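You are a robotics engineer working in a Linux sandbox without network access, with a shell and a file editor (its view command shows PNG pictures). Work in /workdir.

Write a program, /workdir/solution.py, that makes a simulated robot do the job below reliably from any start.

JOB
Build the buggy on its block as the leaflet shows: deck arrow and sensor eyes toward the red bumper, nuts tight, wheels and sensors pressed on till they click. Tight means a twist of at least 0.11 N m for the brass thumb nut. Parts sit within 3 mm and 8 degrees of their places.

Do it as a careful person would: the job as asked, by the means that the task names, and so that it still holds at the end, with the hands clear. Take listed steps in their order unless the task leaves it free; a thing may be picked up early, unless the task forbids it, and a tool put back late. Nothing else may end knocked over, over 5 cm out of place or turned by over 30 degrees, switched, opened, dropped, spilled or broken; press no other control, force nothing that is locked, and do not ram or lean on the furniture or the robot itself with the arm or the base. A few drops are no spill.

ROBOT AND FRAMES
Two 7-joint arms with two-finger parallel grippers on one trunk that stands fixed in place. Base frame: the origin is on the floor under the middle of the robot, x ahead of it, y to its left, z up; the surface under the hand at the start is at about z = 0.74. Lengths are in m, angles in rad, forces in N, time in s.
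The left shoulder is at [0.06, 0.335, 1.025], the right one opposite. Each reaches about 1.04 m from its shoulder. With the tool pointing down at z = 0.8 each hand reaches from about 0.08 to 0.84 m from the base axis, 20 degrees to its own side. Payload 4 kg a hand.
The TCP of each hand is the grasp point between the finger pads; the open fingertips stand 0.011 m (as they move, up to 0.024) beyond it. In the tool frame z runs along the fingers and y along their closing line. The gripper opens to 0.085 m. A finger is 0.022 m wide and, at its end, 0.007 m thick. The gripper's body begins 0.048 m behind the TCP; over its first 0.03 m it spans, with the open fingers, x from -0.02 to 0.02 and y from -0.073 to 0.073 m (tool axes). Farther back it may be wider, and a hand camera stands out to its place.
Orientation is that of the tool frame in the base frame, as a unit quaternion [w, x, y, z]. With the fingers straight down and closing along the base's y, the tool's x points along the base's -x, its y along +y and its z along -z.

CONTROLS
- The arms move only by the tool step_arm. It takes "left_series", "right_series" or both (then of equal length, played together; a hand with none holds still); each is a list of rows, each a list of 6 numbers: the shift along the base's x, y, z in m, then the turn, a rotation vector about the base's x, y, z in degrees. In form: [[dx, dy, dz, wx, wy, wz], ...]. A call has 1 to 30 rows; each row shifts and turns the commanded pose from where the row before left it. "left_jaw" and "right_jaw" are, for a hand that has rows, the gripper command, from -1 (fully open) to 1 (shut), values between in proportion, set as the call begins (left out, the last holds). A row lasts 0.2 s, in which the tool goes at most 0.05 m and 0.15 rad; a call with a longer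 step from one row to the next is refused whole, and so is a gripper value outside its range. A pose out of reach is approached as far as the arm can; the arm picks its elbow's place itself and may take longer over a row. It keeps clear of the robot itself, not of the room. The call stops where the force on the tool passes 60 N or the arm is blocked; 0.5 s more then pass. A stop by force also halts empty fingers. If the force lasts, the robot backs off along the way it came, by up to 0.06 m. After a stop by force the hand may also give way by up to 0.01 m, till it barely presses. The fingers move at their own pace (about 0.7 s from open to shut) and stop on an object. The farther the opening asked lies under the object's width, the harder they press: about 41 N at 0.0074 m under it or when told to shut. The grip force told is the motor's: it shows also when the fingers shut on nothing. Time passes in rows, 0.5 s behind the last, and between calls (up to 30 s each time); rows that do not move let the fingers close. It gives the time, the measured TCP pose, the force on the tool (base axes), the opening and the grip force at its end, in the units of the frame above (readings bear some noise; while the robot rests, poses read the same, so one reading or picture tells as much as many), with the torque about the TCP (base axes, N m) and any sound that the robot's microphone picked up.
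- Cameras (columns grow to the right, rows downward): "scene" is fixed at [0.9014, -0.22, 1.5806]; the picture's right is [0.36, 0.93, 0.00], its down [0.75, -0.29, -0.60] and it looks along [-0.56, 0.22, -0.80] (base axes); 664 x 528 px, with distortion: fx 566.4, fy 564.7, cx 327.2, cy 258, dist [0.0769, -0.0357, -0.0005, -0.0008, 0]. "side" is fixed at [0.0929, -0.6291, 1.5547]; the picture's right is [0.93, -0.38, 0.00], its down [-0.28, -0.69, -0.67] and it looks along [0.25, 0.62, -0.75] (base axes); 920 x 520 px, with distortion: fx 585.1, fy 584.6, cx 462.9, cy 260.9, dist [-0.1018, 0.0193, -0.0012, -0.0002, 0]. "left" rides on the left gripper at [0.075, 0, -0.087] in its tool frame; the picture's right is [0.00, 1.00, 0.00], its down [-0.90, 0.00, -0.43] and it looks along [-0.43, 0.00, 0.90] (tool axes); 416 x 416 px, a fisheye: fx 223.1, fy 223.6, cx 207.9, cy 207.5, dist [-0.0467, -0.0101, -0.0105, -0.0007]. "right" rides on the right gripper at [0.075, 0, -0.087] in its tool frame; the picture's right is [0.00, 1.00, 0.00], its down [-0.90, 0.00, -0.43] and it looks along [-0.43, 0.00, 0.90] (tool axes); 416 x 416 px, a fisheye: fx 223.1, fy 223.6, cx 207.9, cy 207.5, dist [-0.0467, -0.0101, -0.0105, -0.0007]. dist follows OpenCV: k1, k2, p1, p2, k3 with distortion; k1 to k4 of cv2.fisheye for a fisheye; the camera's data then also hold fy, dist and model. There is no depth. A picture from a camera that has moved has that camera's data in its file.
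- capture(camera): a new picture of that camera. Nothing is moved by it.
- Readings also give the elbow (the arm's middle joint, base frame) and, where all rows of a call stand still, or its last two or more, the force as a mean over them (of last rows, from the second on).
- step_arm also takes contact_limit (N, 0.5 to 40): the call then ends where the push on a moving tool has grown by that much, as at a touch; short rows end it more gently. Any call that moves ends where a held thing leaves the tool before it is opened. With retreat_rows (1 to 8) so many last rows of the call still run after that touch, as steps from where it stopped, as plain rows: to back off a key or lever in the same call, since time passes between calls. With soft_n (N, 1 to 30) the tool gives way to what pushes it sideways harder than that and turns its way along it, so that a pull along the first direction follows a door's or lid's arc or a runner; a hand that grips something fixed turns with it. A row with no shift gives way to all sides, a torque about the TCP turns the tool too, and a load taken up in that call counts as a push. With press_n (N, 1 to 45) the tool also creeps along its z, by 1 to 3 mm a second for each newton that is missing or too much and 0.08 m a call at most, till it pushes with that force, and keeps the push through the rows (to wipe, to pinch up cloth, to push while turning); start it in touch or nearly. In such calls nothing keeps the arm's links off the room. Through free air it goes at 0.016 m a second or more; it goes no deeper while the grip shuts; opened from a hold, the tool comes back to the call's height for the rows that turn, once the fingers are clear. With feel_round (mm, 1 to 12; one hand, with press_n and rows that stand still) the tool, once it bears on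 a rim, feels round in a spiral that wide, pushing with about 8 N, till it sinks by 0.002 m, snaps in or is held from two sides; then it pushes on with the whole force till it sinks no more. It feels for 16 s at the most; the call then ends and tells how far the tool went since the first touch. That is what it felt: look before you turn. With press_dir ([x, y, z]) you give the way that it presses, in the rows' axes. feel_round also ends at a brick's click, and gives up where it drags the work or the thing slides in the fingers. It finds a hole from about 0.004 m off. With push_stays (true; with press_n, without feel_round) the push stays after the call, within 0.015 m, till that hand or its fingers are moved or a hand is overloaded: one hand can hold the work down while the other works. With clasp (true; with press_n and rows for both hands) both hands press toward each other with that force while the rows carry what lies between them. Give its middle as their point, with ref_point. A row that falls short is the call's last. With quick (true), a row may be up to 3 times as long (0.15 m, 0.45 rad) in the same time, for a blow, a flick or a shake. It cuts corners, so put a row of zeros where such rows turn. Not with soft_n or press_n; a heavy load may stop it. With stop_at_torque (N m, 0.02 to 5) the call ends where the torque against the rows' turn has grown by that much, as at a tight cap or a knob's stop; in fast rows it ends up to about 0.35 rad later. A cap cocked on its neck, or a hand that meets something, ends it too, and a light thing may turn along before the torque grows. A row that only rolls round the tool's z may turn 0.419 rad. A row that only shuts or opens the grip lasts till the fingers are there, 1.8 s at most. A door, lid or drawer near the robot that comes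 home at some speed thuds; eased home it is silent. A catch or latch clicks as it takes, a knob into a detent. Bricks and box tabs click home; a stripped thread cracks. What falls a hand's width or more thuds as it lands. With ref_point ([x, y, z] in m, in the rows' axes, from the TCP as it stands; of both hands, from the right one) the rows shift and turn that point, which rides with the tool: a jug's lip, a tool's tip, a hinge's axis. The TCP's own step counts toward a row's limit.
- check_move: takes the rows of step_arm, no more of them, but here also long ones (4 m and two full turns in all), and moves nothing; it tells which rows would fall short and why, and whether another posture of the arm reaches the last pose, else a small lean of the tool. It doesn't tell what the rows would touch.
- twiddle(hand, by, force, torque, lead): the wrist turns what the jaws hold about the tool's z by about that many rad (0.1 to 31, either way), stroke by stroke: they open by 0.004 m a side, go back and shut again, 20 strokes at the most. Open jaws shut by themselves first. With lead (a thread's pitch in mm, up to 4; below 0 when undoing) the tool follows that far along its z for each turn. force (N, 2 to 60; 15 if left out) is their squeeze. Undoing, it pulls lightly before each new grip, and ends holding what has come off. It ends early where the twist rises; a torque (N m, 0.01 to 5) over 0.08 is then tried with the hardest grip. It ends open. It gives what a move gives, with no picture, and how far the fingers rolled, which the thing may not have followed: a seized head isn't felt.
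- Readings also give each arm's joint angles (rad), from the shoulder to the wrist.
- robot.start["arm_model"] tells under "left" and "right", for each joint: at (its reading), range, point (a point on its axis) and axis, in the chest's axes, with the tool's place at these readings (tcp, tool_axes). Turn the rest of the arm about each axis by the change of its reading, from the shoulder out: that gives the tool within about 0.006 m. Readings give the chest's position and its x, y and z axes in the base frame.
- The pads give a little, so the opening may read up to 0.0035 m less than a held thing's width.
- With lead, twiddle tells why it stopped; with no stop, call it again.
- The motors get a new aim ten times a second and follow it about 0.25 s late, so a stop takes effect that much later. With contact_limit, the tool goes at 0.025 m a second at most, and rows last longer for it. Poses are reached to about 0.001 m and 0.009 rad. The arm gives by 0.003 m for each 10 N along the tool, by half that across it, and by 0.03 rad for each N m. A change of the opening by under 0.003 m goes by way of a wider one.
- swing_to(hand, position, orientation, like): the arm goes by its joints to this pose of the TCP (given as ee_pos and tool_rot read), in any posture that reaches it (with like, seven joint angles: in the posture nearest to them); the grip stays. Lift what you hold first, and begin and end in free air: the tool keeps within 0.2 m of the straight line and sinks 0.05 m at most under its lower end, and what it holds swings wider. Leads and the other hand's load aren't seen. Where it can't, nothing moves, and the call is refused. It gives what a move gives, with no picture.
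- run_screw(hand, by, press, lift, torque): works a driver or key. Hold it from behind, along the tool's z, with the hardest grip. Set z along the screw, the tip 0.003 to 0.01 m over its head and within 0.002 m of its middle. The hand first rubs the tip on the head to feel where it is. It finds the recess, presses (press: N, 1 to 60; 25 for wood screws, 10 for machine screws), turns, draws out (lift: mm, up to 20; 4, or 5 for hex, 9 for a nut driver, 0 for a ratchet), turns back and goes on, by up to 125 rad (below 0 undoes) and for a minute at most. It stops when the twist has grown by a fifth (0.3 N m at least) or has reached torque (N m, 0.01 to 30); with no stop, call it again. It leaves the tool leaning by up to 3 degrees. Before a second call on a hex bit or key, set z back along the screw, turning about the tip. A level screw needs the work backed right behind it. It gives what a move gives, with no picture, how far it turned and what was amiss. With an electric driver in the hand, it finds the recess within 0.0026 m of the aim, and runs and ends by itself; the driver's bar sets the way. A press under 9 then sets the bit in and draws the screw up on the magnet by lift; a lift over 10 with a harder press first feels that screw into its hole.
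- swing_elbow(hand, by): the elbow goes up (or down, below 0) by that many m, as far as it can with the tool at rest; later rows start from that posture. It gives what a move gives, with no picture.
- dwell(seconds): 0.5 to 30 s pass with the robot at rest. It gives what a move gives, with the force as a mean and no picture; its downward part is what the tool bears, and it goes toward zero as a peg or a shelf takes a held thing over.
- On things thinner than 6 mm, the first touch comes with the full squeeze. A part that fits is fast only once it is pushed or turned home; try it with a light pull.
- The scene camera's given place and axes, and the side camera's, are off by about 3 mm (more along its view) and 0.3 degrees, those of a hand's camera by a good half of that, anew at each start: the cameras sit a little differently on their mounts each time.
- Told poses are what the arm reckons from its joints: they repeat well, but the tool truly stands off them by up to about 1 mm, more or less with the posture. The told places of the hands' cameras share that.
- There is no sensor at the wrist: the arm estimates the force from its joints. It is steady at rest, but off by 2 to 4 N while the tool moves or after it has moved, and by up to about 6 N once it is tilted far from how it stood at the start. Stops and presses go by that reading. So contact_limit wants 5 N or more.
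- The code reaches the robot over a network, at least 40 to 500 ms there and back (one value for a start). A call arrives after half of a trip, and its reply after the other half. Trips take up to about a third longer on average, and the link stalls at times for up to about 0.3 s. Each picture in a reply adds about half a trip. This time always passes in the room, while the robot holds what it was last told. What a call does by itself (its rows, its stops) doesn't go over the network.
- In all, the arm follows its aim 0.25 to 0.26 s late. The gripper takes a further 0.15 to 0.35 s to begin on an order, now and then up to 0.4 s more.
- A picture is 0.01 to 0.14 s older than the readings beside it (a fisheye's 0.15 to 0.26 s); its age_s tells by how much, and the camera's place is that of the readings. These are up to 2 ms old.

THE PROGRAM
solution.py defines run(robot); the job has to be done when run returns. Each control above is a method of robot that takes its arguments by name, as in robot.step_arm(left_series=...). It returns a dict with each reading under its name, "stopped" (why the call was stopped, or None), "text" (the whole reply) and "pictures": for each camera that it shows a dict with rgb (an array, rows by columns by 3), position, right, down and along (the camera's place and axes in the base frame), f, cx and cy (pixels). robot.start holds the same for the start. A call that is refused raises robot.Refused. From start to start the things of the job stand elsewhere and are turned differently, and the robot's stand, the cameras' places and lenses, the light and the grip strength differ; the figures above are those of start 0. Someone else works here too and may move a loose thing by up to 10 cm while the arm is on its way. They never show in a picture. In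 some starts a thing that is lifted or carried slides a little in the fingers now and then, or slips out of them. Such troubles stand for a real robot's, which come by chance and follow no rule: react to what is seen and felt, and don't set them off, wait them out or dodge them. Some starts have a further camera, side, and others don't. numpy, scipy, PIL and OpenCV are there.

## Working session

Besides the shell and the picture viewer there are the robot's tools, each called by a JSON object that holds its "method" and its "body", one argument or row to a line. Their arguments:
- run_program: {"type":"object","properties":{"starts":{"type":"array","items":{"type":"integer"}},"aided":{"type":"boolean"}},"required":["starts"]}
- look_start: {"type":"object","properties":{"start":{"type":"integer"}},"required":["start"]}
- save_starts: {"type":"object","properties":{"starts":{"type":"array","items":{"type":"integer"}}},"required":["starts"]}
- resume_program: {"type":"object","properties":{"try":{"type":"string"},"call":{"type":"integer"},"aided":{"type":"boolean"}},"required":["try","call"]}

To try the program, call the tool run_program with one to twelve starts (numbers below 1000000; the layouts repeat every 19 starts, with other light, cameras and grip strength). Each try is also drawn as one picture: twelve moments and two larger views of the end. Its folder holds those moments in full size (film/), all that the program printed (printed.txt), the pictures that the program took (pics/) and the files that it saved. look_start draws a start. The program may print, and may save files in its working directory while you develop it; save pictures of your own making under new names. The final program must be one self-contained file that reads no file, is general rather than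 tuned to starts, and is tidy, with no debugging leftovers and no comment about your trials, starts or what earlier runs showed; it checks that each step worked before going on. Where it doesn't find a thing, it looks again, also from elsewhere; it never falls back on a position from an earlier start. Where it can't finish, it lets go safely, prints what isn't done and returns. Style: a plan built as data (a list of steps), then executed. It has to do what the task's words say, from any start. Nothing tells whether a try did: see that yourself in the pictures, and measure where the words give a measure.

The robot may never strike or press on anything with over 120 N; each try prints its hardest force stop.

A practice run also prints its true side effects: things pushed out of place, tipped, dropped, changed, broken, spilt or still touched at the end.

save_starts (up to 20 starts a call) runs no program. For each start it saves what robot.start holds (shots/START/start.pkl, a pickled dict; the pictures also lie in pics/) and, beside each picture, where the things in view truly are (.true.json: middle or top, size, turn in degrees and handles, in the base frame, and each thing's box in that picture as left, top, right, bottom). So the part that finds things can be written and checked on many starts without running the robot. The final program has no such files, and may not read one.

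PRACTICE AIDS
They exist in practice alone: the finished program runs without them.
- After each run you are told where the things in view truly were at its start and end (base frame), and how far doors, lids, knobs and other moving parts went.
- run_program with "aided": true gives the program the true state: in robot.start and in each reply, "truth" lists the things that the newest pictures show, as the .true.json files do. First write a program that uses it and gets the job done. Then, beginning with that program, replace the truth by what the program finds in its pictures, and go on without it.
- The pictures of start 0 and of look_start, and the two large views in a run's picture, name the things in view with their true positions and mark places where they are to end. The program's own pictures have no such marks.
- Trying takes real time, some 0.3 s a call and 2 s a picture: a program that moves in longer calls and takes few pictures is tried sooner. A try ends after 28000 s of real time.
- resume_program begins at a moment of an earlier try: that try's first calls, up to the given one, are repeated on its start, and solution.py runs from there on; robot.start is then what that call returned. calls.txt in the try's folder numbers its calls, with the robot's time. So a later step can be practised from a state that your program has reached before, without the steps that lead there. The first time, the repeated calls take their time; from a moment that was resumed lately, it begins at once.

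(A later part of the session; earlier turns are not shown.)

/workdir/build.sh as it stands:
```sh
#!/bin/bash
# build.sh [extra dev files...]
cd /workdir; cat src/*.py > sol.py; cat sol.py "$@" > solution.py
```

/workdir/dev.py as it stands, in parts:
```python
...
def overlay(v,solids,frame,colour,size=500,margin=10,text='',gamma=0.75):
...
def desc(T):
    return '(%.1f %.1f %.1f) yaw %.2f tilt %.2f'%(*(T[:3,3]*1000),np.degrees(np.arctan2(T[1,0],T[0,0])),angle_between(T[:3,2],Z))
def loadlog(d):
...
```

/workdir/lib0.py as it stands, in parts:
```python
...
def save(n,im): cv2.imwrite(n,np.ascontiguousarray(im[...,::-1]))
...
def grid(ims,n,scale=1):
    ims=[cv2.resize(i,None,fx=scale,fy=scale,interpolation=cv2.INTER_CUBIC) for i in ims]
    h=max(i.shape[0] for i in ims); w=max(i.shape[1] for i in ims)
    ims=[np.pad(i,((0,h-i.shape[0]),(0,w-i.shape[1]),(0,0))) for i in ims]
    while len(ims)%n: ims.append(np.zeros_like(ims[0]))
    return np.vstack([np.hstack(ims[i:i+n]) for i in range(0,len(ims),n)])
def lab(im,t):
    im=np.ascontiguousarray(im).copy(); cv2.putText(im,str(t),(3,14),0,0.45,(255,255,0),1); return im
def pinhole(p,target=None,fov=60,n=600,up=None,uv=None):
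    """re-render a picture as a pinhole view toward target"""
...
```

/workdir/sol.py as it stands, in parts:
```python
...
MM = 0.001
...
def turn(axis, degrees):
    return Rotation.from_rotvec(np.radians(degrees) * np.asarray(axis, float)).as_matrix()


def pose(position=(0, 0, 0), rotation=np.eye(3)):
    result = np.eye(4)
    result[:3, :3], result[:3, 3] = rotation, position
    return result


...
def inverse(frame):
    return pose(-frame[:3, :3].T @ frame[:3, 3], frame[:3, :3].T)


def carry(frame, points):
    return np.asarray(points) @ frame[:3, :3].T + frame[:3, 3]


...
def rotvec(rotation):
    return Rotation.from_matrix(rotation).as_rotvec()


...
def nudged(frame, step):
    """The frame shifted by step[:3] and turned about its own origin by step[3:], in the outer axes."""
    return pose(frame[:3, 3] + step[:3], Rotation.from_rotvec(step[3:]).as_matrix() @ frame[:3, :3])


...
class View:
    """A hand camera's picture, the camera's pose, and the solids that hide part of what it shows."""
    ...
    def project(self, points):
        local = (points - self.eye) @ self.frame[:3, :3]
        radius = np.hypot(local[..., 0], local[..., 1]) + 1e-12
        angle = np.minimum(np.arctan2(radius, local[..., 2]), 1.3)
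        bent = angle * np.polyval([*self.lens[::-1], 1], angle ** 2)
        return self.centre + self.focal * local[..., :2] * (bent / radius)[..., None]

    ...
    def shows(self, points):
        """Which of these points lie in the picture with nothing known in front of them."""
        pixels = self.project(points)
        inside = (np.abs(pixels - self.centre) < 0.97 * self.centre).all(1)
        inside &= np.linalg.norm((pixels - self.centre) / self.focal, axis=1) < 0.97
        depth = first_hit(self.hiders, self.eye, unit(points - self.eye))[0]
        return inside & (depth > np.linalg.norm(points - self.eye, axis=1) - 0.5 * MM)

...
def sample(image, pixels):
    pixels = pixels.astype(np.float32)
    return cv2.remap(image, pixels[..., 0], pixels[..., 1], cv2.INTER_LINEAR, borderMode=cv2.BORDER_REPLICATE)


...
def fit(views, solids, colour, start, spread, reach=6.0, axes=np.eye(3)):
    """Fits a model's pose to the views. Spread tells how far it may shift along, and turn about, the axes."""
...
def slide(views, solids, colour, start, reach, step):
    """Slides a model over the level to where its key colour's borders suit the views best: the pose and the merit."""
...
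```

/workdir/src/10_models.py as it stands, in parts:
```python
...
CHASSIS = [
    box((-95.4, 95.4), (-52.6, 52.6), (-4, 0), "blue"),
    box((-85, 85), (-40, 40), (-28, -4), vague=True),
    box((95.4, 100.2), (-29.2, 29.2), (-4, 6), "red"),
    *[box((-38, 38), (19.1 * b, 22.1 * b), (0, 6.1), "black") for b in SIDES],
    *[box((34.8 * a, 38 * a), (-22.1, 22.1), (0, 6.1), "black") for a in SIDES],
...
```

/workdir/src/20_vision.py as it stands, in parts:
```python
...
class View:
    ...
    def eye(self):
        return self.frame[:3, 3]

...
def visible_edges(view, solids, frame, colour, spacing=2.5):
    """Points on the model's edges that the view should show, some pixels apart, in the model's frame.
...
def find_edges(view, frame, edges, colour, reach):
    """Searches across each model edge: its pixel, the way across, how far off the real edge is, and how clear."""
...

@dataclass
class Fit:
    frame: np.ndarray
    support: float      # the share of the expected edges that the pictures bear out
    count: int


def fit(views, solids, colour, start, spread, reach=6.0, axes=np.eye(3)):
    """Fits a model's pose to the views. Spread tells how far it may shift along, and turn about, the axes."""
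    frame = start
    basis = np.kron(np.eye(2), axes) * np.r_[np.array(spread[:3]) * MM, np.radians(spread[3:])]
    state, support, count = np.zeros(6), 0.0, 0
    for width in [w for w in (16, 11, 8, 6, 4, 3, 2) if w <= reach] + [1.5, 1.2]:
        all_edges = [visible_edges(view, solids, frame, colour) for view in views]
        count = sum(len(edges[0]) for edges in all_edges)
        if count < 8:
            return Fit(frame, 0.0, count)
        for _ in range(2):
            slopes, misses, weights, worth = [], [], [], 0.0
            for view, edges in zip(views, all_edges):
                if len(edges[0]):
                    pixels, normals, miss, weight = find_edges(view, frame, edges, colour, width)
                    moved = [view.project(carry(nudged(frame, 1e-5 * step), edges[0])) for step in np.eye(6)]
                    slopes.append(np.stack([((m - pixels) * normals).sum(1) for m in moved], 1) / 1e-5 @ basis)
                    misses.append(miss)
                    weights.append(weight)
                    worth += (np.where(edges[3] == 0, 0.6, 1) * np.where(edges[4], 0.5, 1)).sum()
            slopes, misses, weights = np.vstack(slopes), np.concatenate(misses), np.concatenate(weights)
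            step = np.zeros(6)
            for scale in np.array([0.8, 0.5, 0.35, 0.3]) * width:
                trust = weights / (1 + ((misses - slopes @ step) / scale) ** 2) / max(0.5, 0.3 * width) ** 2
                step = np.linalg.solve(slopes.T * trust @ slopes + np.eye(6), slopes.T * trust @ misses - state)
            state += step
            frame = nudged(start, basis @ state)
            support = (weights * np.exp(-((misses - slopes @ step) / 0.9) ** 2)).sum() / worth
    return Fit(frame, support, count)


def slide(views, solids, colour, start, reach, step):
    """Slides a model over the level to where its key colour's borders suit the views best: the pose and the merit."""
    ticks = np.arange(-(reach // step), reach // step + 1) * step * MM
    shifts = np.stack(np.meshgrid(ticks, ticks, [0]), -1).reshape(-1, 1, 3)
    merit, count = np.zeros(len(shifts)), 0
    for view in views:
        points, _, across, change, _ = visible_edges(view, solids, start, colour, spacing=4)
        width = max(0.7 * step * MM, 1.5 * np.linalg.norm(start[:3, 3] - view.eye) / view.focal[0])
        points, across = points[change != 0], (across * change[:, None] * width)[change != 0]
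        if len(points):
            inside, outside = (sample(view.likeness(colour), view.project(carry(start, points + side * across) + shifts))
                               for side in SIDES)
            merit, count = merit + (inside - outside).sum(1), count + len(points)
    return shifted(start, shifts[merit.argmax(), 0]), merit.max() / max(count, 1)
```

View /workdir/v/a.png

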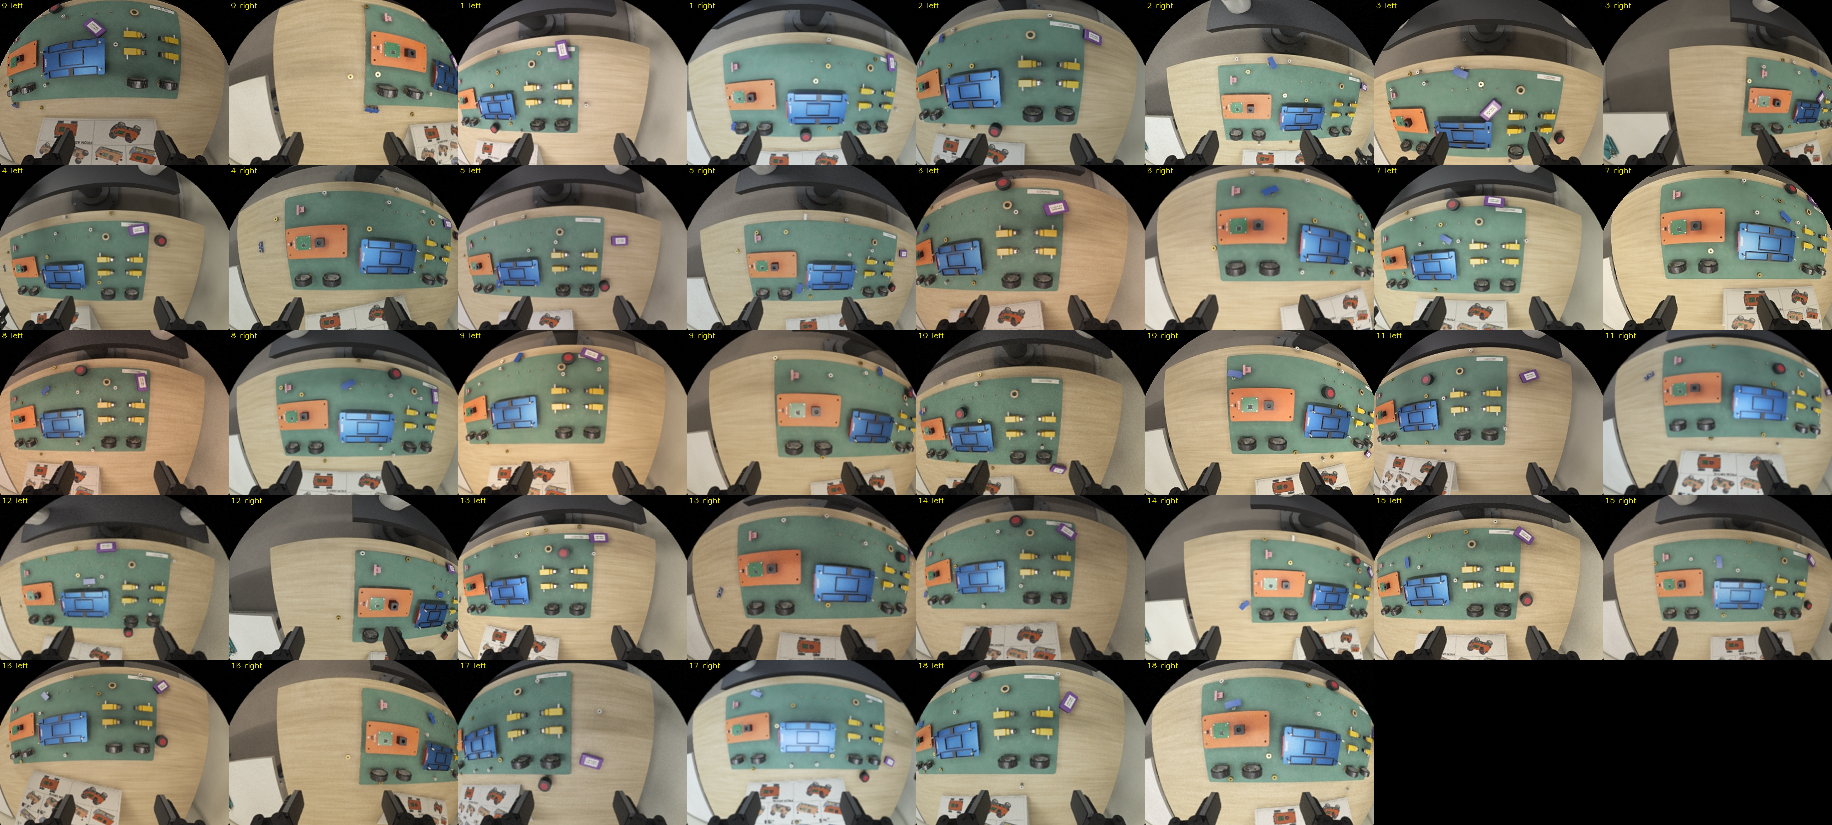

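```bash
cd /workdir && cat > c1.py <<'EOF'
from dev import *
MAT=np.array([92,128,108.])
def matcol(rgb):
    r,g,b=np.log(cv2.GaussianBlur(rgb,(0,0),1.5)+6).transpose(2,0,1)
    m=(2*g-r-b>0.22)&(g-r>0.05)&(g-b>0.0)&(g>3.7)
    return np.median(rgb[m],0),m.mean()
if __name__=='__main__':
    ims=[]
    for s in range(19):
        st=pickle.load(open('shots/%d/start.pkl'%s,'rb'))
        o=[]
        for h in ('left','right'):
            v=View(st['pictures'][h]); c,f=matcol(v.rgb); im=v.rgb*MAT/c
            o.append((c,round(f,2)))
            ims.append(lab(np.clip(im[:300],0,255).astype(np.uint8),'%d %s'%(s,h)))
        print(s,*o)
    save('v/a.png',grid(ims,8,0.55))
    for s in (2,4,5):
        print([tuple(matcol(o.rgb)[0].astype(int).tolist()) for h,t,o,w in loadlog('006_start%d'%s) if t!='touch'])
EOF
python3 c1.py
```

```text
0 (array([77., 95., 82.], dtype=float32), np.float64(0.19)) (array([107., 132., 111.], dtype=float32), np.float64(0.09))
1 (array([124., 151., 137.], dtype=float32), np.float64(0.11)) (array([113., 150., 141.], dtype=float32), np.float64(0.18))
2 (array([ 88., 116., 105.], dtype=float32), np.float64(0.22)) (array([123., 155., 136.], dtype=float32), np.float64(0.12))
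3 (array([114., 139., 118.], dtype=float32), np.float64(0.16)) (array([103., 127., 109.], dtype=float32), np.float64(0.07))
4 (array([ 91., 114.,  99.], dtype=float32), np.float64(0.13)) (array([ 85., 111.,  97.], dtype=float32), np.float64(0.19))
5 (array([103., 125., 114.], dtype=float32), np.float64(0.12)) (array([103., 132., 120.], dtype=float32), np.float64(0.14))
6 (array([105., 121., 102.], dtype=float32), np.float64(0.16)) (array([110., 136., 119.], dtype=float32), np.float64(0.17))
7 (array([118., 149., 130.], dtype=float32), np.float64(0.15)) (array([113., 140., 116.], dtype=float32), np.float64(0.19))
8 (array([109., 120.,  98.], dtype=float32), np.float64(0.11)) (array([ 99., 128., 114.], dtype=float32), np.float64(0.16))
9 (array([124., 141., 114.], dtype=float32), np.float64(0.14)) (array([107., 127., 105.], dtype=float32), np.float64(0.14))
10 (array([102., 124., 105.], dtype=float32), np.float64(0.15)) (array([119., 146., 125.], dtype=float32), np.float64(0.15))
11 (array([102., 124., 110.], dtype=float32), np.float64(0.13)) (array([ 97., 126., 116.], dtype=float32), np.float64(0.16))
12 (array([106., 130., 111.], dtype=float32), np.float64(0.14)) (array([102., 129., 113.], dtype=float32), np.float64(0.1))
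13 (array([109., 133., 117.], dtype=float32), np.float64(0.13)) (array([ 92., 112.,  98.], dtype=float32), np.float64(0.19))
14 (array([ 94., 116., 101.], dtype=float32), np.float64(0.15)) (array([121., 150., 132.], dtype=float32), np.float64(0.1))
15 (array([112., 138., 118.], dtype=float32), np.float64(0.16)) (array([107., 133., 116.], dtype=float32), np.float64(0.14))
16 (array([ 97., 116.,  98.], dtype=float32), np.float64(0.15)) (array([103., 124., 103.], dtype=float32), np.float64(0.09))
17 (array([ 95., 123., 113.], dtype=float32), np.float64(0.14)) (array([105., 139., 131.], dtype=float32), np.float64(0.15))
18 (array([105., 137., 122.], dtype=float32), np.float64(0.18)) (array([117., 149., 132.], dtype=float32), np.float64(0.19))
[(109, 139, 122), (96, 123, 108), (96, 124, 109), (99, 128, 112), (92, 118, 103), (102, 132, 116), (108, 139, 122), (103, 133, 116), (103, 132, 116), (101, 129, 114), (82, 109, 99), (91, 120, 109), (94, 123, 112), (97, 127, 116), (86, 113, 102), (94, 124, 112), (101, 132, 120), (95, 125, 113), (96, 128, 116)]
[(84, 109, 96), (85, 110, 97), (80, 105, 92), (78, 102, 90), (81, 105, 92), (80, 105, 92), (82, 106, 94), (91, 118, 103), (86, 112, 99), (90, 117, 103), (95, 120, 105), (86, 109, 95), (88, 111, 97), (90, 113, 99), (94, 119, 104), (92, 117, 102), (98, 123, 108), (99, 124, 108), (85, 108, 94)]
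[(97, 125, 114), (92, 118, 107), (94, 121, 110), (99, 127, 115), (104, 132, 120), (87, 112, 102), (102, 131, 119), (106, 136, 123), (97, 125, 113), (93, 120, 108), (99, 121, 110), (89, 109, 99), (92, 113, 103), (93, 114, 103), (102, 125, 113), (91, 112, 101), (98, 120, 109), (93, 114, 103), (94, 116, 105)]
```

View /workdir/v/a.png

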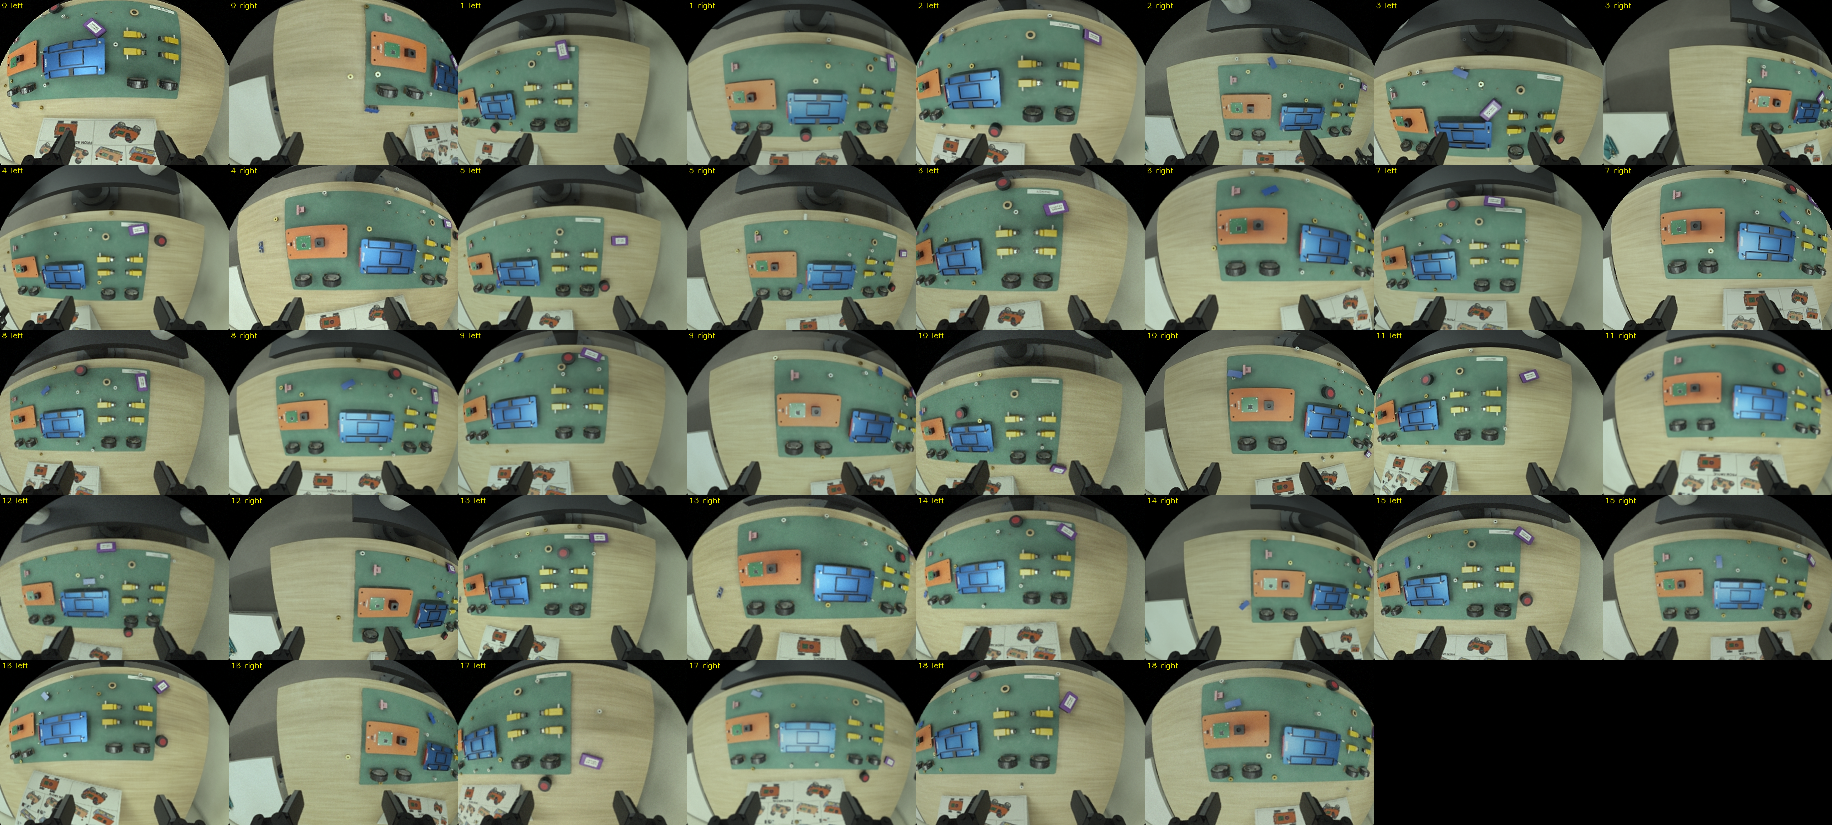

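```bash
cd /workdir && cat >> dev.py <<'EOF'
def truth(s):
    out={}
    for f in glob.glob('shots/%d/pics/*.true.json'%(s%19)):
        j=json.load(open(f))
        for t in (j['things'] if 'things' in j else next(v for v in j.values() if isinstance(v,list))):
            out[(t['name'],tuple(np.round(t.get('middle',t.get('top')),3)))]=t
    return list(out.values())
EOF
python3 -c "
import json;j=json.load(open('/workdir/shots/5/pics/000_scene.true.json'));print(str(j)[:900])"
cat > c2.py <<'EOF'
from dev import *
from c1 import matcol
MAT=np.array([100,125,110.])
P,F,M=pickle.load(open('b1.pkl','rb'))
ims=[]
for s in (4,5):
    L=[o for h,t,o,w in loadlog('006_start%d'%s) if t=='survey']
    xs,ys=np.meshgrid(np.arange(0.76,0.16,-0.0007),np.arange(0.5,-0.6,-0.0007),indexing='ij')
    W=np.stack([xs,ys,0*xs+0.752],-1); best=np.full(xs.shape,1e9); im=np.zeros(xs.shape+(3,))
    for v in L:
        v.frame=v.told@M[s,v.hand]; b=MAT/matcol(v.rgb)[0]
        d=np.linalg.norm(W-v.eye,axis=2); d[~v.shows(W.reshape(-1,3)).reshape(xs.shape)]=1e9
        o=sample(v.rgb,v.project(W))*b; m=d<best; im[m]=o[m]; best[m]=d[m]
    ims.append(np.clip(im,0,255).astype(np.uint8))
save('v/a.png',grid(ims,1))
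EOF
python3 c2.py
```

```text
{'time_s': 0.0, 'things': [{'name': 'purple drive battery', 'centre': [0.41, 0.335, 0.749], 'size': [0.068, 0.037, 0.019], 'yaw': -83.0, 'tilt': 0, 'foot_top_z': [0.74, 0.759], 'box': [241, 153, 264, 176]}, {'name': 'yellow gear motor', 'centre': [0.461, 0.11, 0.759], 'size': [0.065, 0.022, 0.033], 'yaw': 90.0, 'tilt': 90, 'foot_top_z': [0.748, 0.77], 'box': [290, 196, 308, 221]}, {'name': 'white deck spacer', 'centre': [0.445, -0.007, 0.759], 'size': [0.012, 0.012, 0.023], 'yaw': 6.0, 'tilt': 0, 'foot_top_z': [0.748, 0.771], 'box': [298, 237, 305, 250]}, {'name': 'yellow gear motor', 'centre': [0.528, 0.11, 0.759], 'size': [0.065, 0.022, 0.033], 'yaw': 90.0, 'tilt': 90, 'foot_top_z': [0.748, 0.77], 'box': [317, 193, 339, 218]}, {'name': 'white deck spacer', 'centre': [0.313, -0.173, 0.746], 'size': [0.012, 0.012, 0.023], 'yaw': 87.0, 'tilt': 90, 'foot_top_z': [0.738, 0.754], 'box': [238
```

View /workdir/v/a.png

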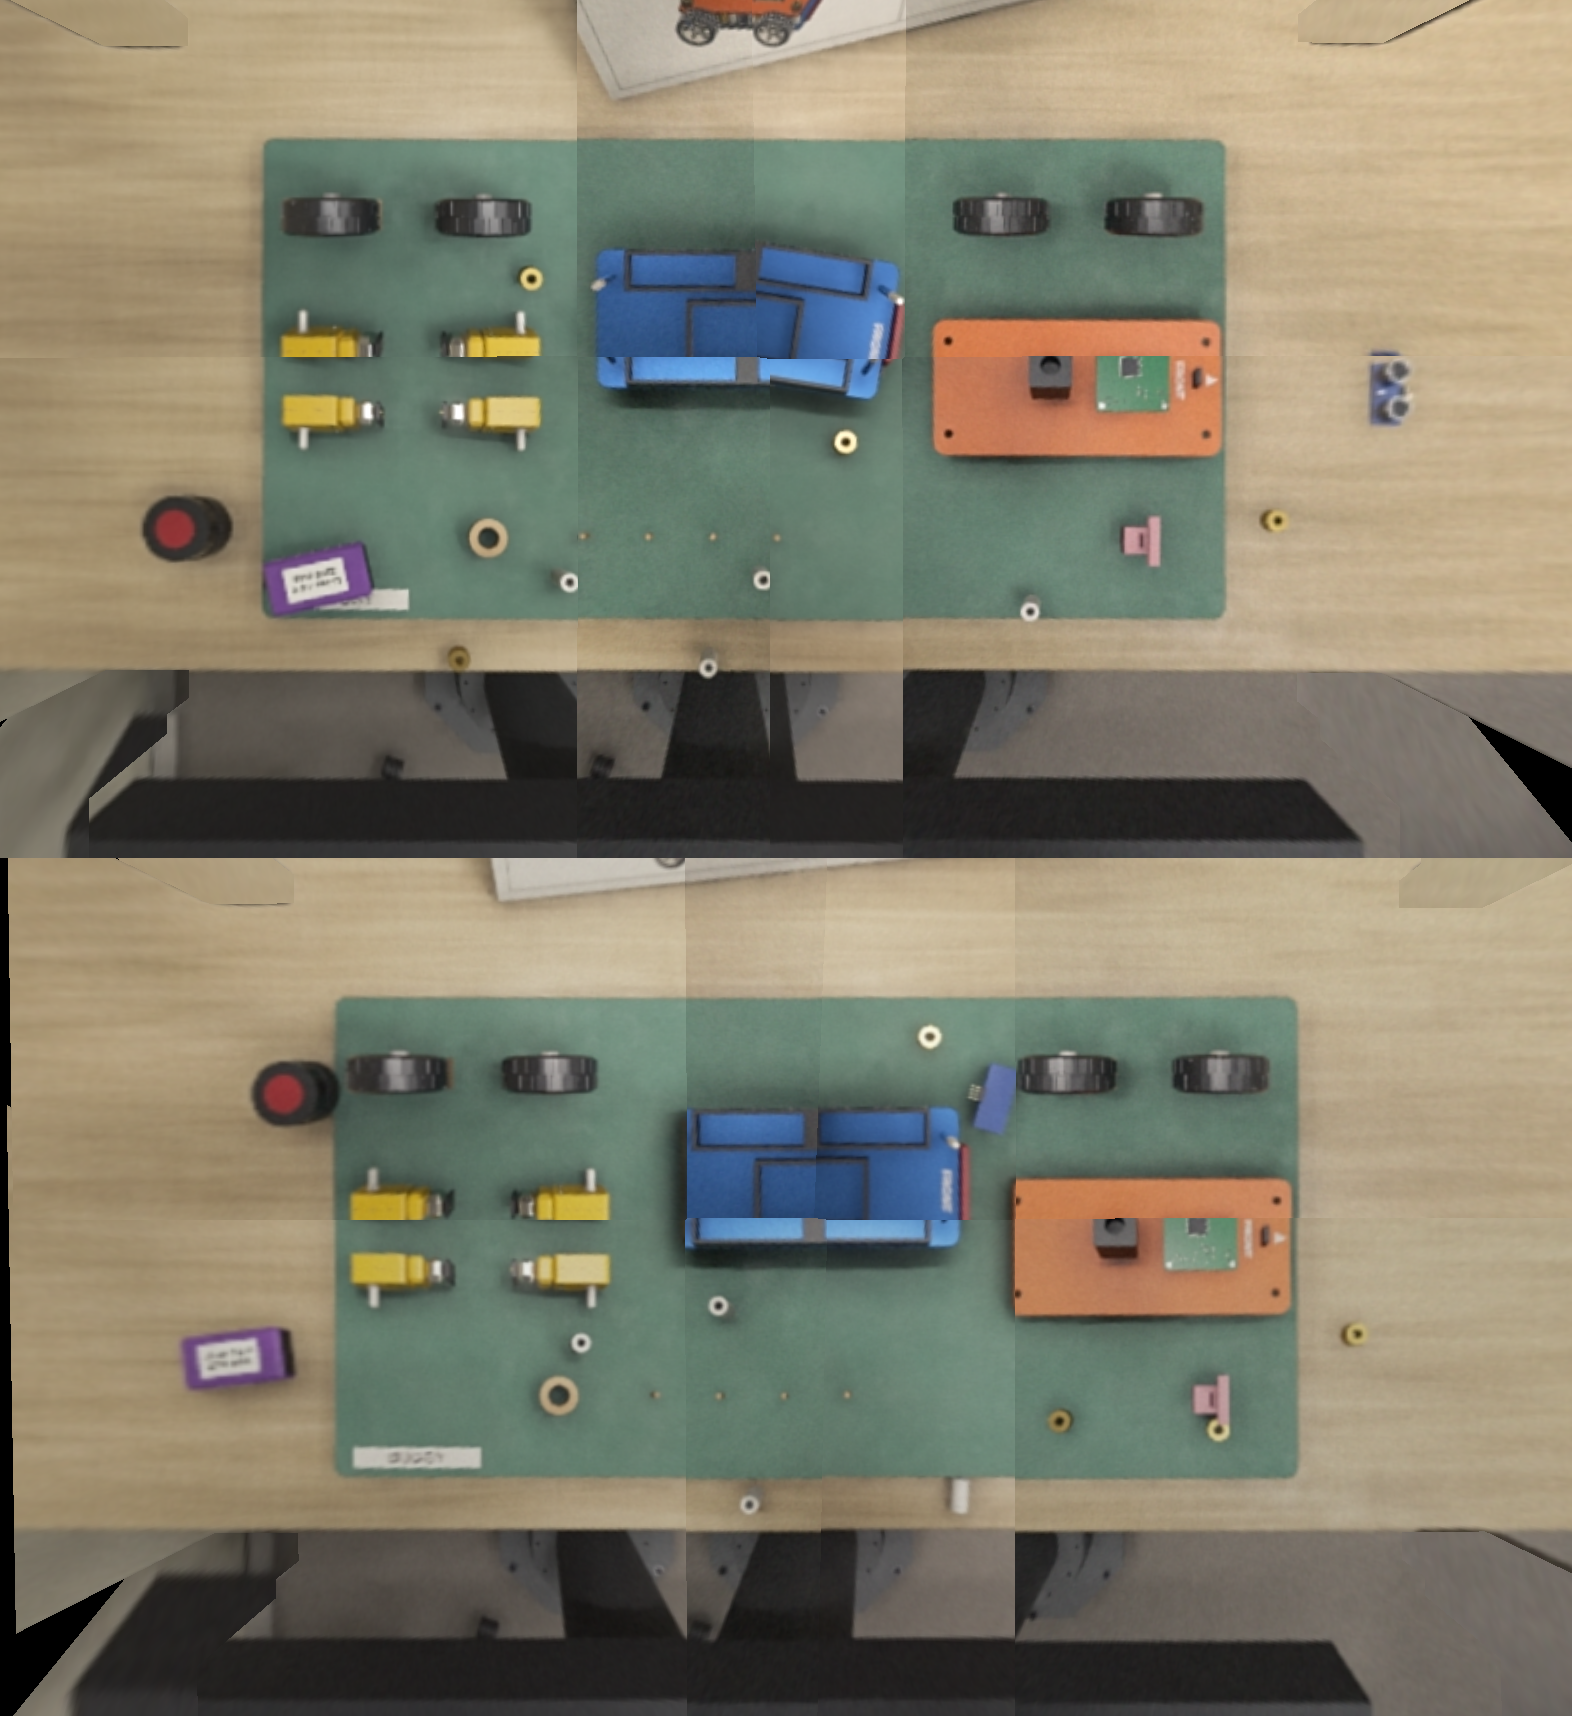

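```bash
cd /workdir && cat > c3.py <<'EOF'
from dev import *
P,F,M=pickle.load(open('b1.pkl','rb'))
L=loadlog('006_start4'); ims=[]
for i in (5,7,8,10,11,17):
    v=L[i][2]; v.frame=v.told@M[4,v.hand]
    ims.append(overlay(v,CHASSIS,F[4,v.hand],'blue',520,text=str(i)))
save('v/a.png',grid(ims,3))
EOF
python3 c3.py; grep -n -i -E "touch|moved|side effect|pushed|tipp" runs/006_start4/printed.txt | cut -c1-250 | head; tail -c 700 runs/006_start4/printed.txt
```

```text
12:touch [ 0.5334 -0.0187  0.7989] [ 0.6 -0.8  0.9]
26:touch [ 0.5354 -0.0206  0.799 ] [ 0.7 -1.6  0.1]
.0959, 1.306] 
left survey [0.405 0.041 0.93 ] 90 (0, 0, 0) True 88.2 [  0.5   58.7  -49.43] [ 29.  27. -15.  96.   8.  59.  43.] [0.2271, 0.2441, 1.4009] 
left survey [0.405 0.271 0.93 ] 90 (0, 0, 0) True 91.4 [  0.41  52.03 -79.35] [  1.  15. -10. 114.   3.  52.  77.] [0.1649, 0.334, 1.4319] 
left survey [0.615 0.271 0.93 ] 90 (0, 0, 0) True 94.5 [  0.6   69.06 -83.34] [ 1. 39. -8. 72.  6. 69. 80.] [0.3269, 0.329, 1.3499] 
left survey [0.615 0.041 0.93 ] 90 (0, 0, 0) True 97.6 [  0.66  79.13 -62.  ] [25. 49. -7. 52.  5. 79. 59.] [0.3522, 0.2031, 1.3001] 
left None [0.42 0.42 1.02] 180 (0, 0, 0) True 101.7 [  0.48  69.65 -13.24] [ -1.  10.  16. 101.  -3.  69.  17.] [0.1349, 0.3371, 1.439] 
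```

View /workdir/v/a.png

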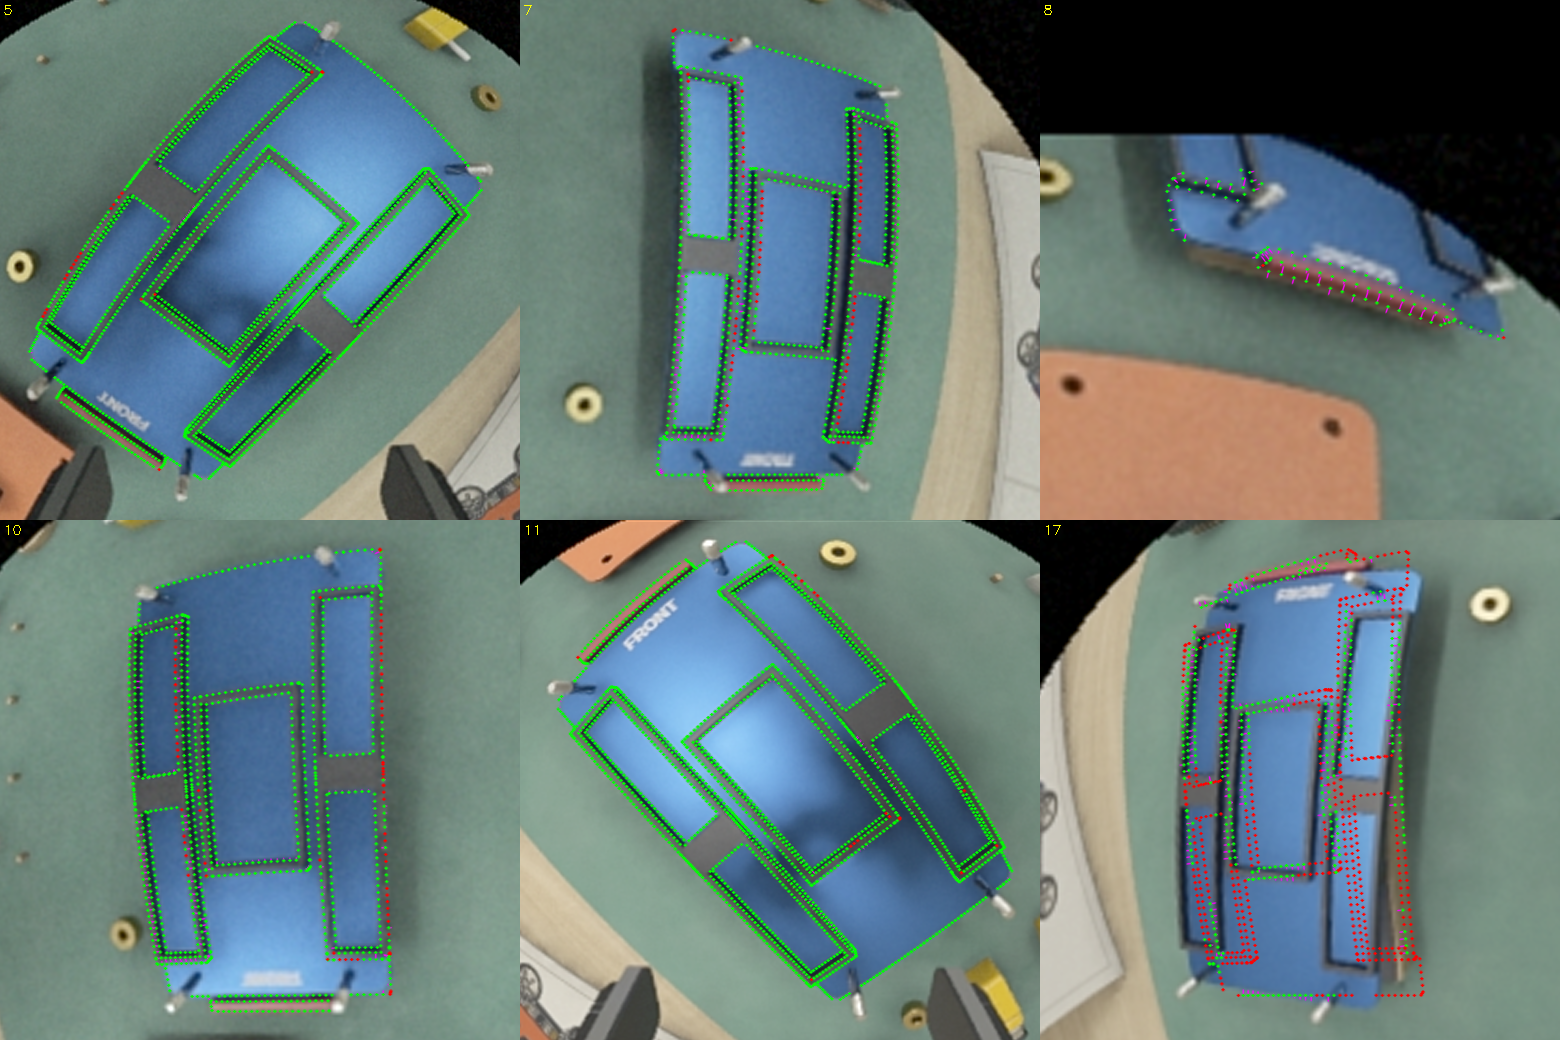

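```bash
cd /workdir && cat > c3.py <<'EOF'
from dev import *
P,F,M=pickle.load(open('b1.pkl','rb'))
for s in (2,4,5):
    L=loadlog('006_start%d'%s)
    for ii in ((7,10),(17,20)):
        vs=[L[i][2] for i in ii]
        for v in vs: v.frame=v.told@M[s,v.hand]
        T=F[s,vs[0].hand]
        g,m=max((slide(vs,CHASSIS,'blue',T@pose(rotation=turn(Z,a)),15,3) for a in range(-12,13,4)),key=lambda r:r[1])
        f=fit(vs,CHASSIS,'blue',g,(5,5,5,3,3,4),6); print(s,ii,desc(f.frame),round(f.support,2),desc(T))
L=loadlog('006_start4'); ims=[]
for i in (17,18,20):
    v=L[i][2]; p=dict(position=v.eye,right=v.frame[:3,0],down=v.frame[:3,1],along=v.frame[:3,2],f=v.focal[0],fy=v.focal[1],cx=v.centre[0],cy=v.centre[1],dist=v.lens,model='fisheye',rgb=(255*(v.rgb/255)**0.7).astype(np.uint8))
    ims.append(lib0.pinhole(p,(0.534,-0.02 if i!=18 else 0.05,0.77),62 if i!=18 else 35,560))
save('v/a.png',grid(ims,3))
EOF
python3 c3.py
```

```text
2 (7, 10) (535.8 -69.6 775.4) yaw -90.10 tilt 0.25 0.53 (535.8 -69.3 775.8) yaw -90.07 tilt 0.12
2 (17, 20) (535.4 -69.9 776.0) yaw -90.24 tilt 0.44 0.44 (535.5 -70.1 776.4) yaw -90.22 tilt 0.14
4 (7, 10) (534.8 -20.8 775.5) yaw -90.17 tilt 0.08 0.51 (535.0 -21.0 775.7) yaw -90.17 tilt 0.06
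4 (17, 20) (541.3 -19.4 775.4) yaw -99.06 tilt 0.52 0.5 (534.3 -20.7 775.9) yaw -90.27 tilt 0.04
5 (7, 10) (534.1 -70.7 776.0) yaw -89.80 tilt 0.86 0.44 (534.7 -70.8 776.7) yaw -89.71 tilt 0.21
5 (17, 20) (534.8 -69.9 774.7) yaw -90.05 tilt 0.63 0.45 (535.0 -70.2 775.5) yaw -90.07 tilt 0.13
```

View /workdir/v/a.png

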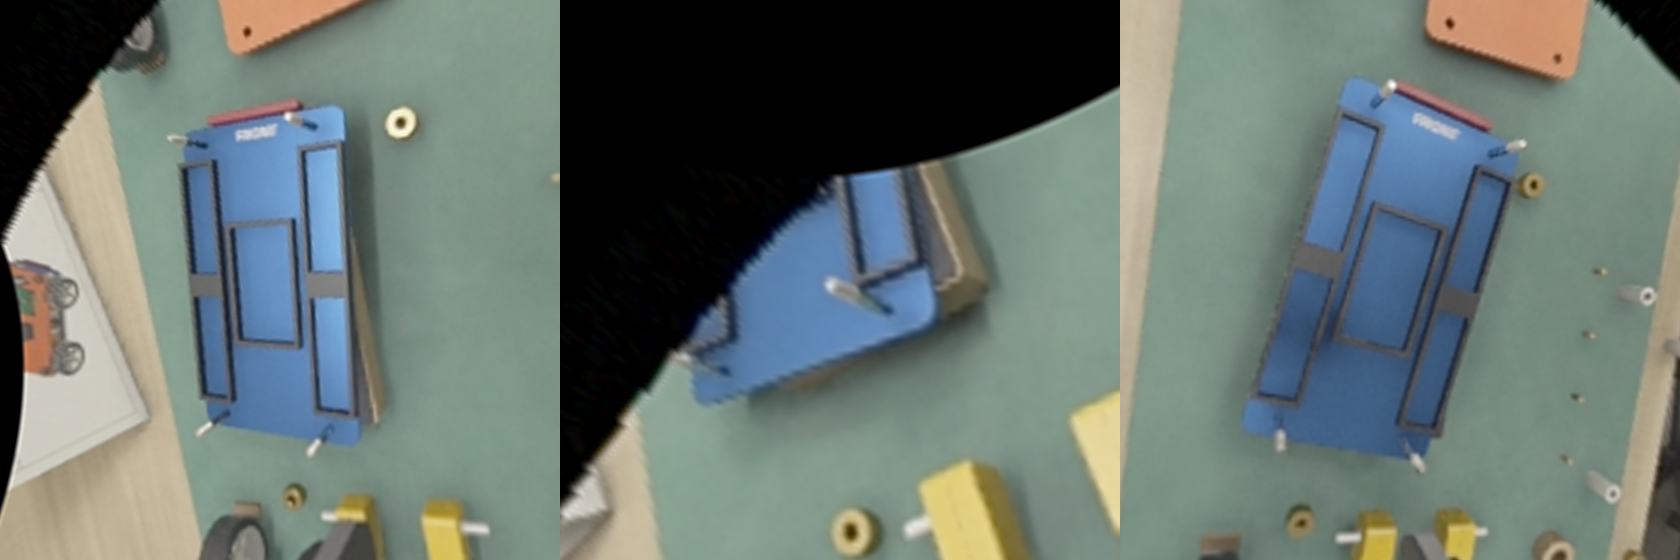

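```bash
cd /workdir
python3 - <<'EOF'
s=open('src/20_vision.py').read()
a=s.index('@dataclass\nclass Fit'); b=s.index('def slide(')
s=s[:a]+'''@dataclass
class Fit:
    frame: np.ndarray
    support: float      # the share of the expected edges that the pictures bear out
    count: int


def adjust(views, solids, colour, place, size, reach):
    """Finds the state for which place(state, view) lays the model's edges on those of each view.

    The state counts in standard deviations from what was expected. With it come the support and the edge count.
    """
    state, support, count = np.zeros(size), 0.0, 0
    for width in [w for w in (16, 11, 8, 6, 4, 3, 2) if w <= reach] + [1.5, 1.2]:
        seen = [(view, visible_edges(view, solids, place(state, view), colour)) for view in views]
        seen = [(view, edges) for view, edges in seen if len(edges[0])]
        count = sum(len(edges[0]) for _, edges in seen)
        if count < 8:
            return state, 0.0, count
        worth = sum((np.where(edges[3] == 0, 0.6, 1) * np.where(edges[4], 0.5, 1)).sum() for _, edges in seen)
        for _ in range(2):
            rows = []
            for view, edges in seen:
                pixels, normals, miss, weight = find_edges(view, place(state, view), edges, colour, width)
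                moved = view.project(np.array([carry(place(state + step, view), edges[0])
                                               for step in 0.01 * np.eye(size)]))
                rows.append((((moved - pixels) * normals).sum(2).T / 0.01, miss, weight))
            slopes, misses, weights = (np.concatenate(part) for part in zip(*rows))
            step = np.zeros(size)
            for scale in np.array([0.8, 0.5, 0.35, 0.3]) * width:
                trust = weights / (1 + ((misses - slopes @ step) / scale) ** 2) / max(0.5, 0.3 * width) ** 2
                step = np.linalg.solve(slopes.T * trust @ slopes + np.eye(size), slopes.T * trust @ misses - state)
            state = state + step
            support = (weights * np.exp(-((misses - slopes @ step) / 0.9) ** 2)).sum() / worth
    return state, support, count


def scales(spread):
    return np.r_[np.array(spread[:3]) * MM, np.radians(spread[3:])]


def fit(views, solids, colour, start, spread, reach=6, axes=np.eye(3)):
    """Fits a model's pose to the views. Spread tells how far it may shift along, and turn about, the axes."""
    basis = np.kron(np.eye(2), axes) * scales(spread)
    state, support, count = adjust(views, solids, colour, lambda s, _: nudged(start, basis @ s), 6, reach)
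    return Fit(nudged(start, basis @ state), support, count)


def fit_mount(views, solids, colour, start):
    """Fits both a model's pose and how the camera truly sits on the hand, from views turned different ways."""
    def split(state):
        return (nudged(start, state[:6] * scales((3, 3, 3, 0.3, 0.3, 2))),
                nudged(np.eye(4), state[6:] * scales((1.5, 1.5, 2.5, 0.2, 0.2, 0.2))))

    def place(state, view):
        frame, mount = split(state)
        return view.frame @ inverse(view.told @ mount) @ frame

    state, support, count = adjust(views, solids, colour, place, 12, 8)
    return Fit(split(state)[0], support, count), split(state)[1]


'''+s[b:]
open('src/20_vision.py','w').write(s)
EOF
./build.sh; sed -i "s/t.get('middle',t.get('top'))/t['centre']/" dev.py
cat > c4.py <<'EOF'
from dev import *
from c1 import matcol
import time
MAT=np.array([100,125,110.])
out={}
for s in (2,4,5):
    L=loadlog('006_start%d'%s)
    for h in ('left','right'):
        vs=[o for hh,t,o,w in L if t=='cal' and hh==h]
        b=MAT/np.median([matcol(v.rgb)[0] for v in vs],0)
        for v in vs: v.balance=b.astype(np.float32)
        c=[o for hh,t,o,w in L if t=='touch'][0][:3,3].copy(); c[2]=0.776
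        t0=time.time()
        g,m=slide(vs,CHASSIS,'blue',pose(c,turn(Z,-90)),30,3)
        f,mount=fit_mount(vs,CHASSIS,'blue',g)
        print(s,h,desc(f.frame),round(f.support,2),mount[:3,3]*1000,np.degrees(rotvec(mount[:3,:3])),time.time()-t0)
        out[s,h]=(f.frame,mount,b.astype(np.float32))
pickle.dump(out,open('cal.pkl','wb'))
for t in truth(4): print(t['name'],t['centre'],t['size'],t['yaw'],t['tilt'],t['foot_top_z'])
EOF
python3 c4.py
```

```text
2 left (535.6 -70.1 776.3) yaw -90.22 tilt 0.08 0.56 [ 1.6446 -1.5247  3.2789] [-0.2026  0.0213  0.3946] 2.575425863265991
2 right (535.8 -69.3 775.5) yaw -89.78 tilt 0.24 0.62 [0.2407 0.9626 1.5555] [-0.1295  0.0771 -0.3633] 2.74426531791687
4 left (534.3 -20.7 776.1) yaw -90.13 tilt 0.02 0.62 [-0.1201 -0.129  -2.2796] [-0.2121  0.1037 -0.0906] 2.547724723815918
4 right (535.0 -21.0 775.6) yaw -90.26 tilt 0.05 0.63 [ 0.0839 -0.6233 -0.0307] [-0.1113 -0.0881  0.2788] 2.7602202892303467
5 left (535.0 -70.1 775.7) yaw -90.02 tilt 0.13 0.56 [-0.3989  0.6181  0.8303] [-0.2746  0.1434  0.2285] 2.467548131942749
5 right (534.6 -70.6 776.7) yaw -89.13 tilt 0.33 0.54 [-0.5667 -1.1378 -3.4643] [-0.3701  0.1865 -0.7796] 2.71189546585083
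purple drive battery [0.357, 0.275, 0.757] [0.068, 0.037, 0.019] 103.0 0 [0.748, 0.767]
yellow gear motor [0.461, 0.16, 0.759] [0.065, 0.022, 0.033] 90.0 90 [0.748, 0.77]
white deck spacer [0.297, 0.005, 0.751] [0.012, 0.012, 0.023] -66.0 0 [0.74, 0.763]
yellow gear motor [0.529, 0.16, 0.759] [0.065, 0.022, 0.033] 90.0 90 [0.748, 0.77]
white deck spacer [0.358, -0.031, 0.759] [0.012, 0.012, 0.023] 93.0 0 [0.748, 0.771]
yellow gear motor [0.461, 0.265, 0.759] [0.065, 0.022, 0.033] -90.0 90 [0.748, 0.77]
white deck spacer [0.337, -0.221, 0.759] [0.012, 0.012, 0.023] 123.0 0 [0.748, 0.771]
yellow gear motor [0.529, 0.265, 0.759] [0.065, 0.022, 0.033] -90.0 90 [0.748, 0.77]
white deck spacer [0.357, 0.108, 0.759] [0.012, 0.012, 0.023] -3.0 0 [0.748, 0.771]
orange buggy deck [0.49, -0.252, 0.776] [0.192, 0.1, 0.029] -90.0 0 [0.762, 0.791]
white-rimmed road wheel [0.612, 0.166, 0.778] [0.06, 0.06, 0.025] -90.0 90 [0.747, 0.81]
white-rimmed road wheel [0.612, 0.261, 0.778] [0.06, 0.06, 0.025] -90.0 90 [0.747, 0.81]
white-rimmed road wheel [0.612, -0.204, 0.778] [0.06, 0.06, 0.025] -90.0 90 [0.747, 0.81]
white-rimmed road wheel [0.612, -0.299, 0.778] [0.06, 0.06, 0.025] -90.0 90 [0.747, 0.81]
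brass thumb nut [0.297, 0.179, 0.745] [0.016, 0.016, 0.01] 65.0 0 [0.74, 0.75]
brass thumb nut [0.567, 0.13, 0.753] [0.016, 0.016, 0.01] 15.0 0 [0.748, 0.758]
```

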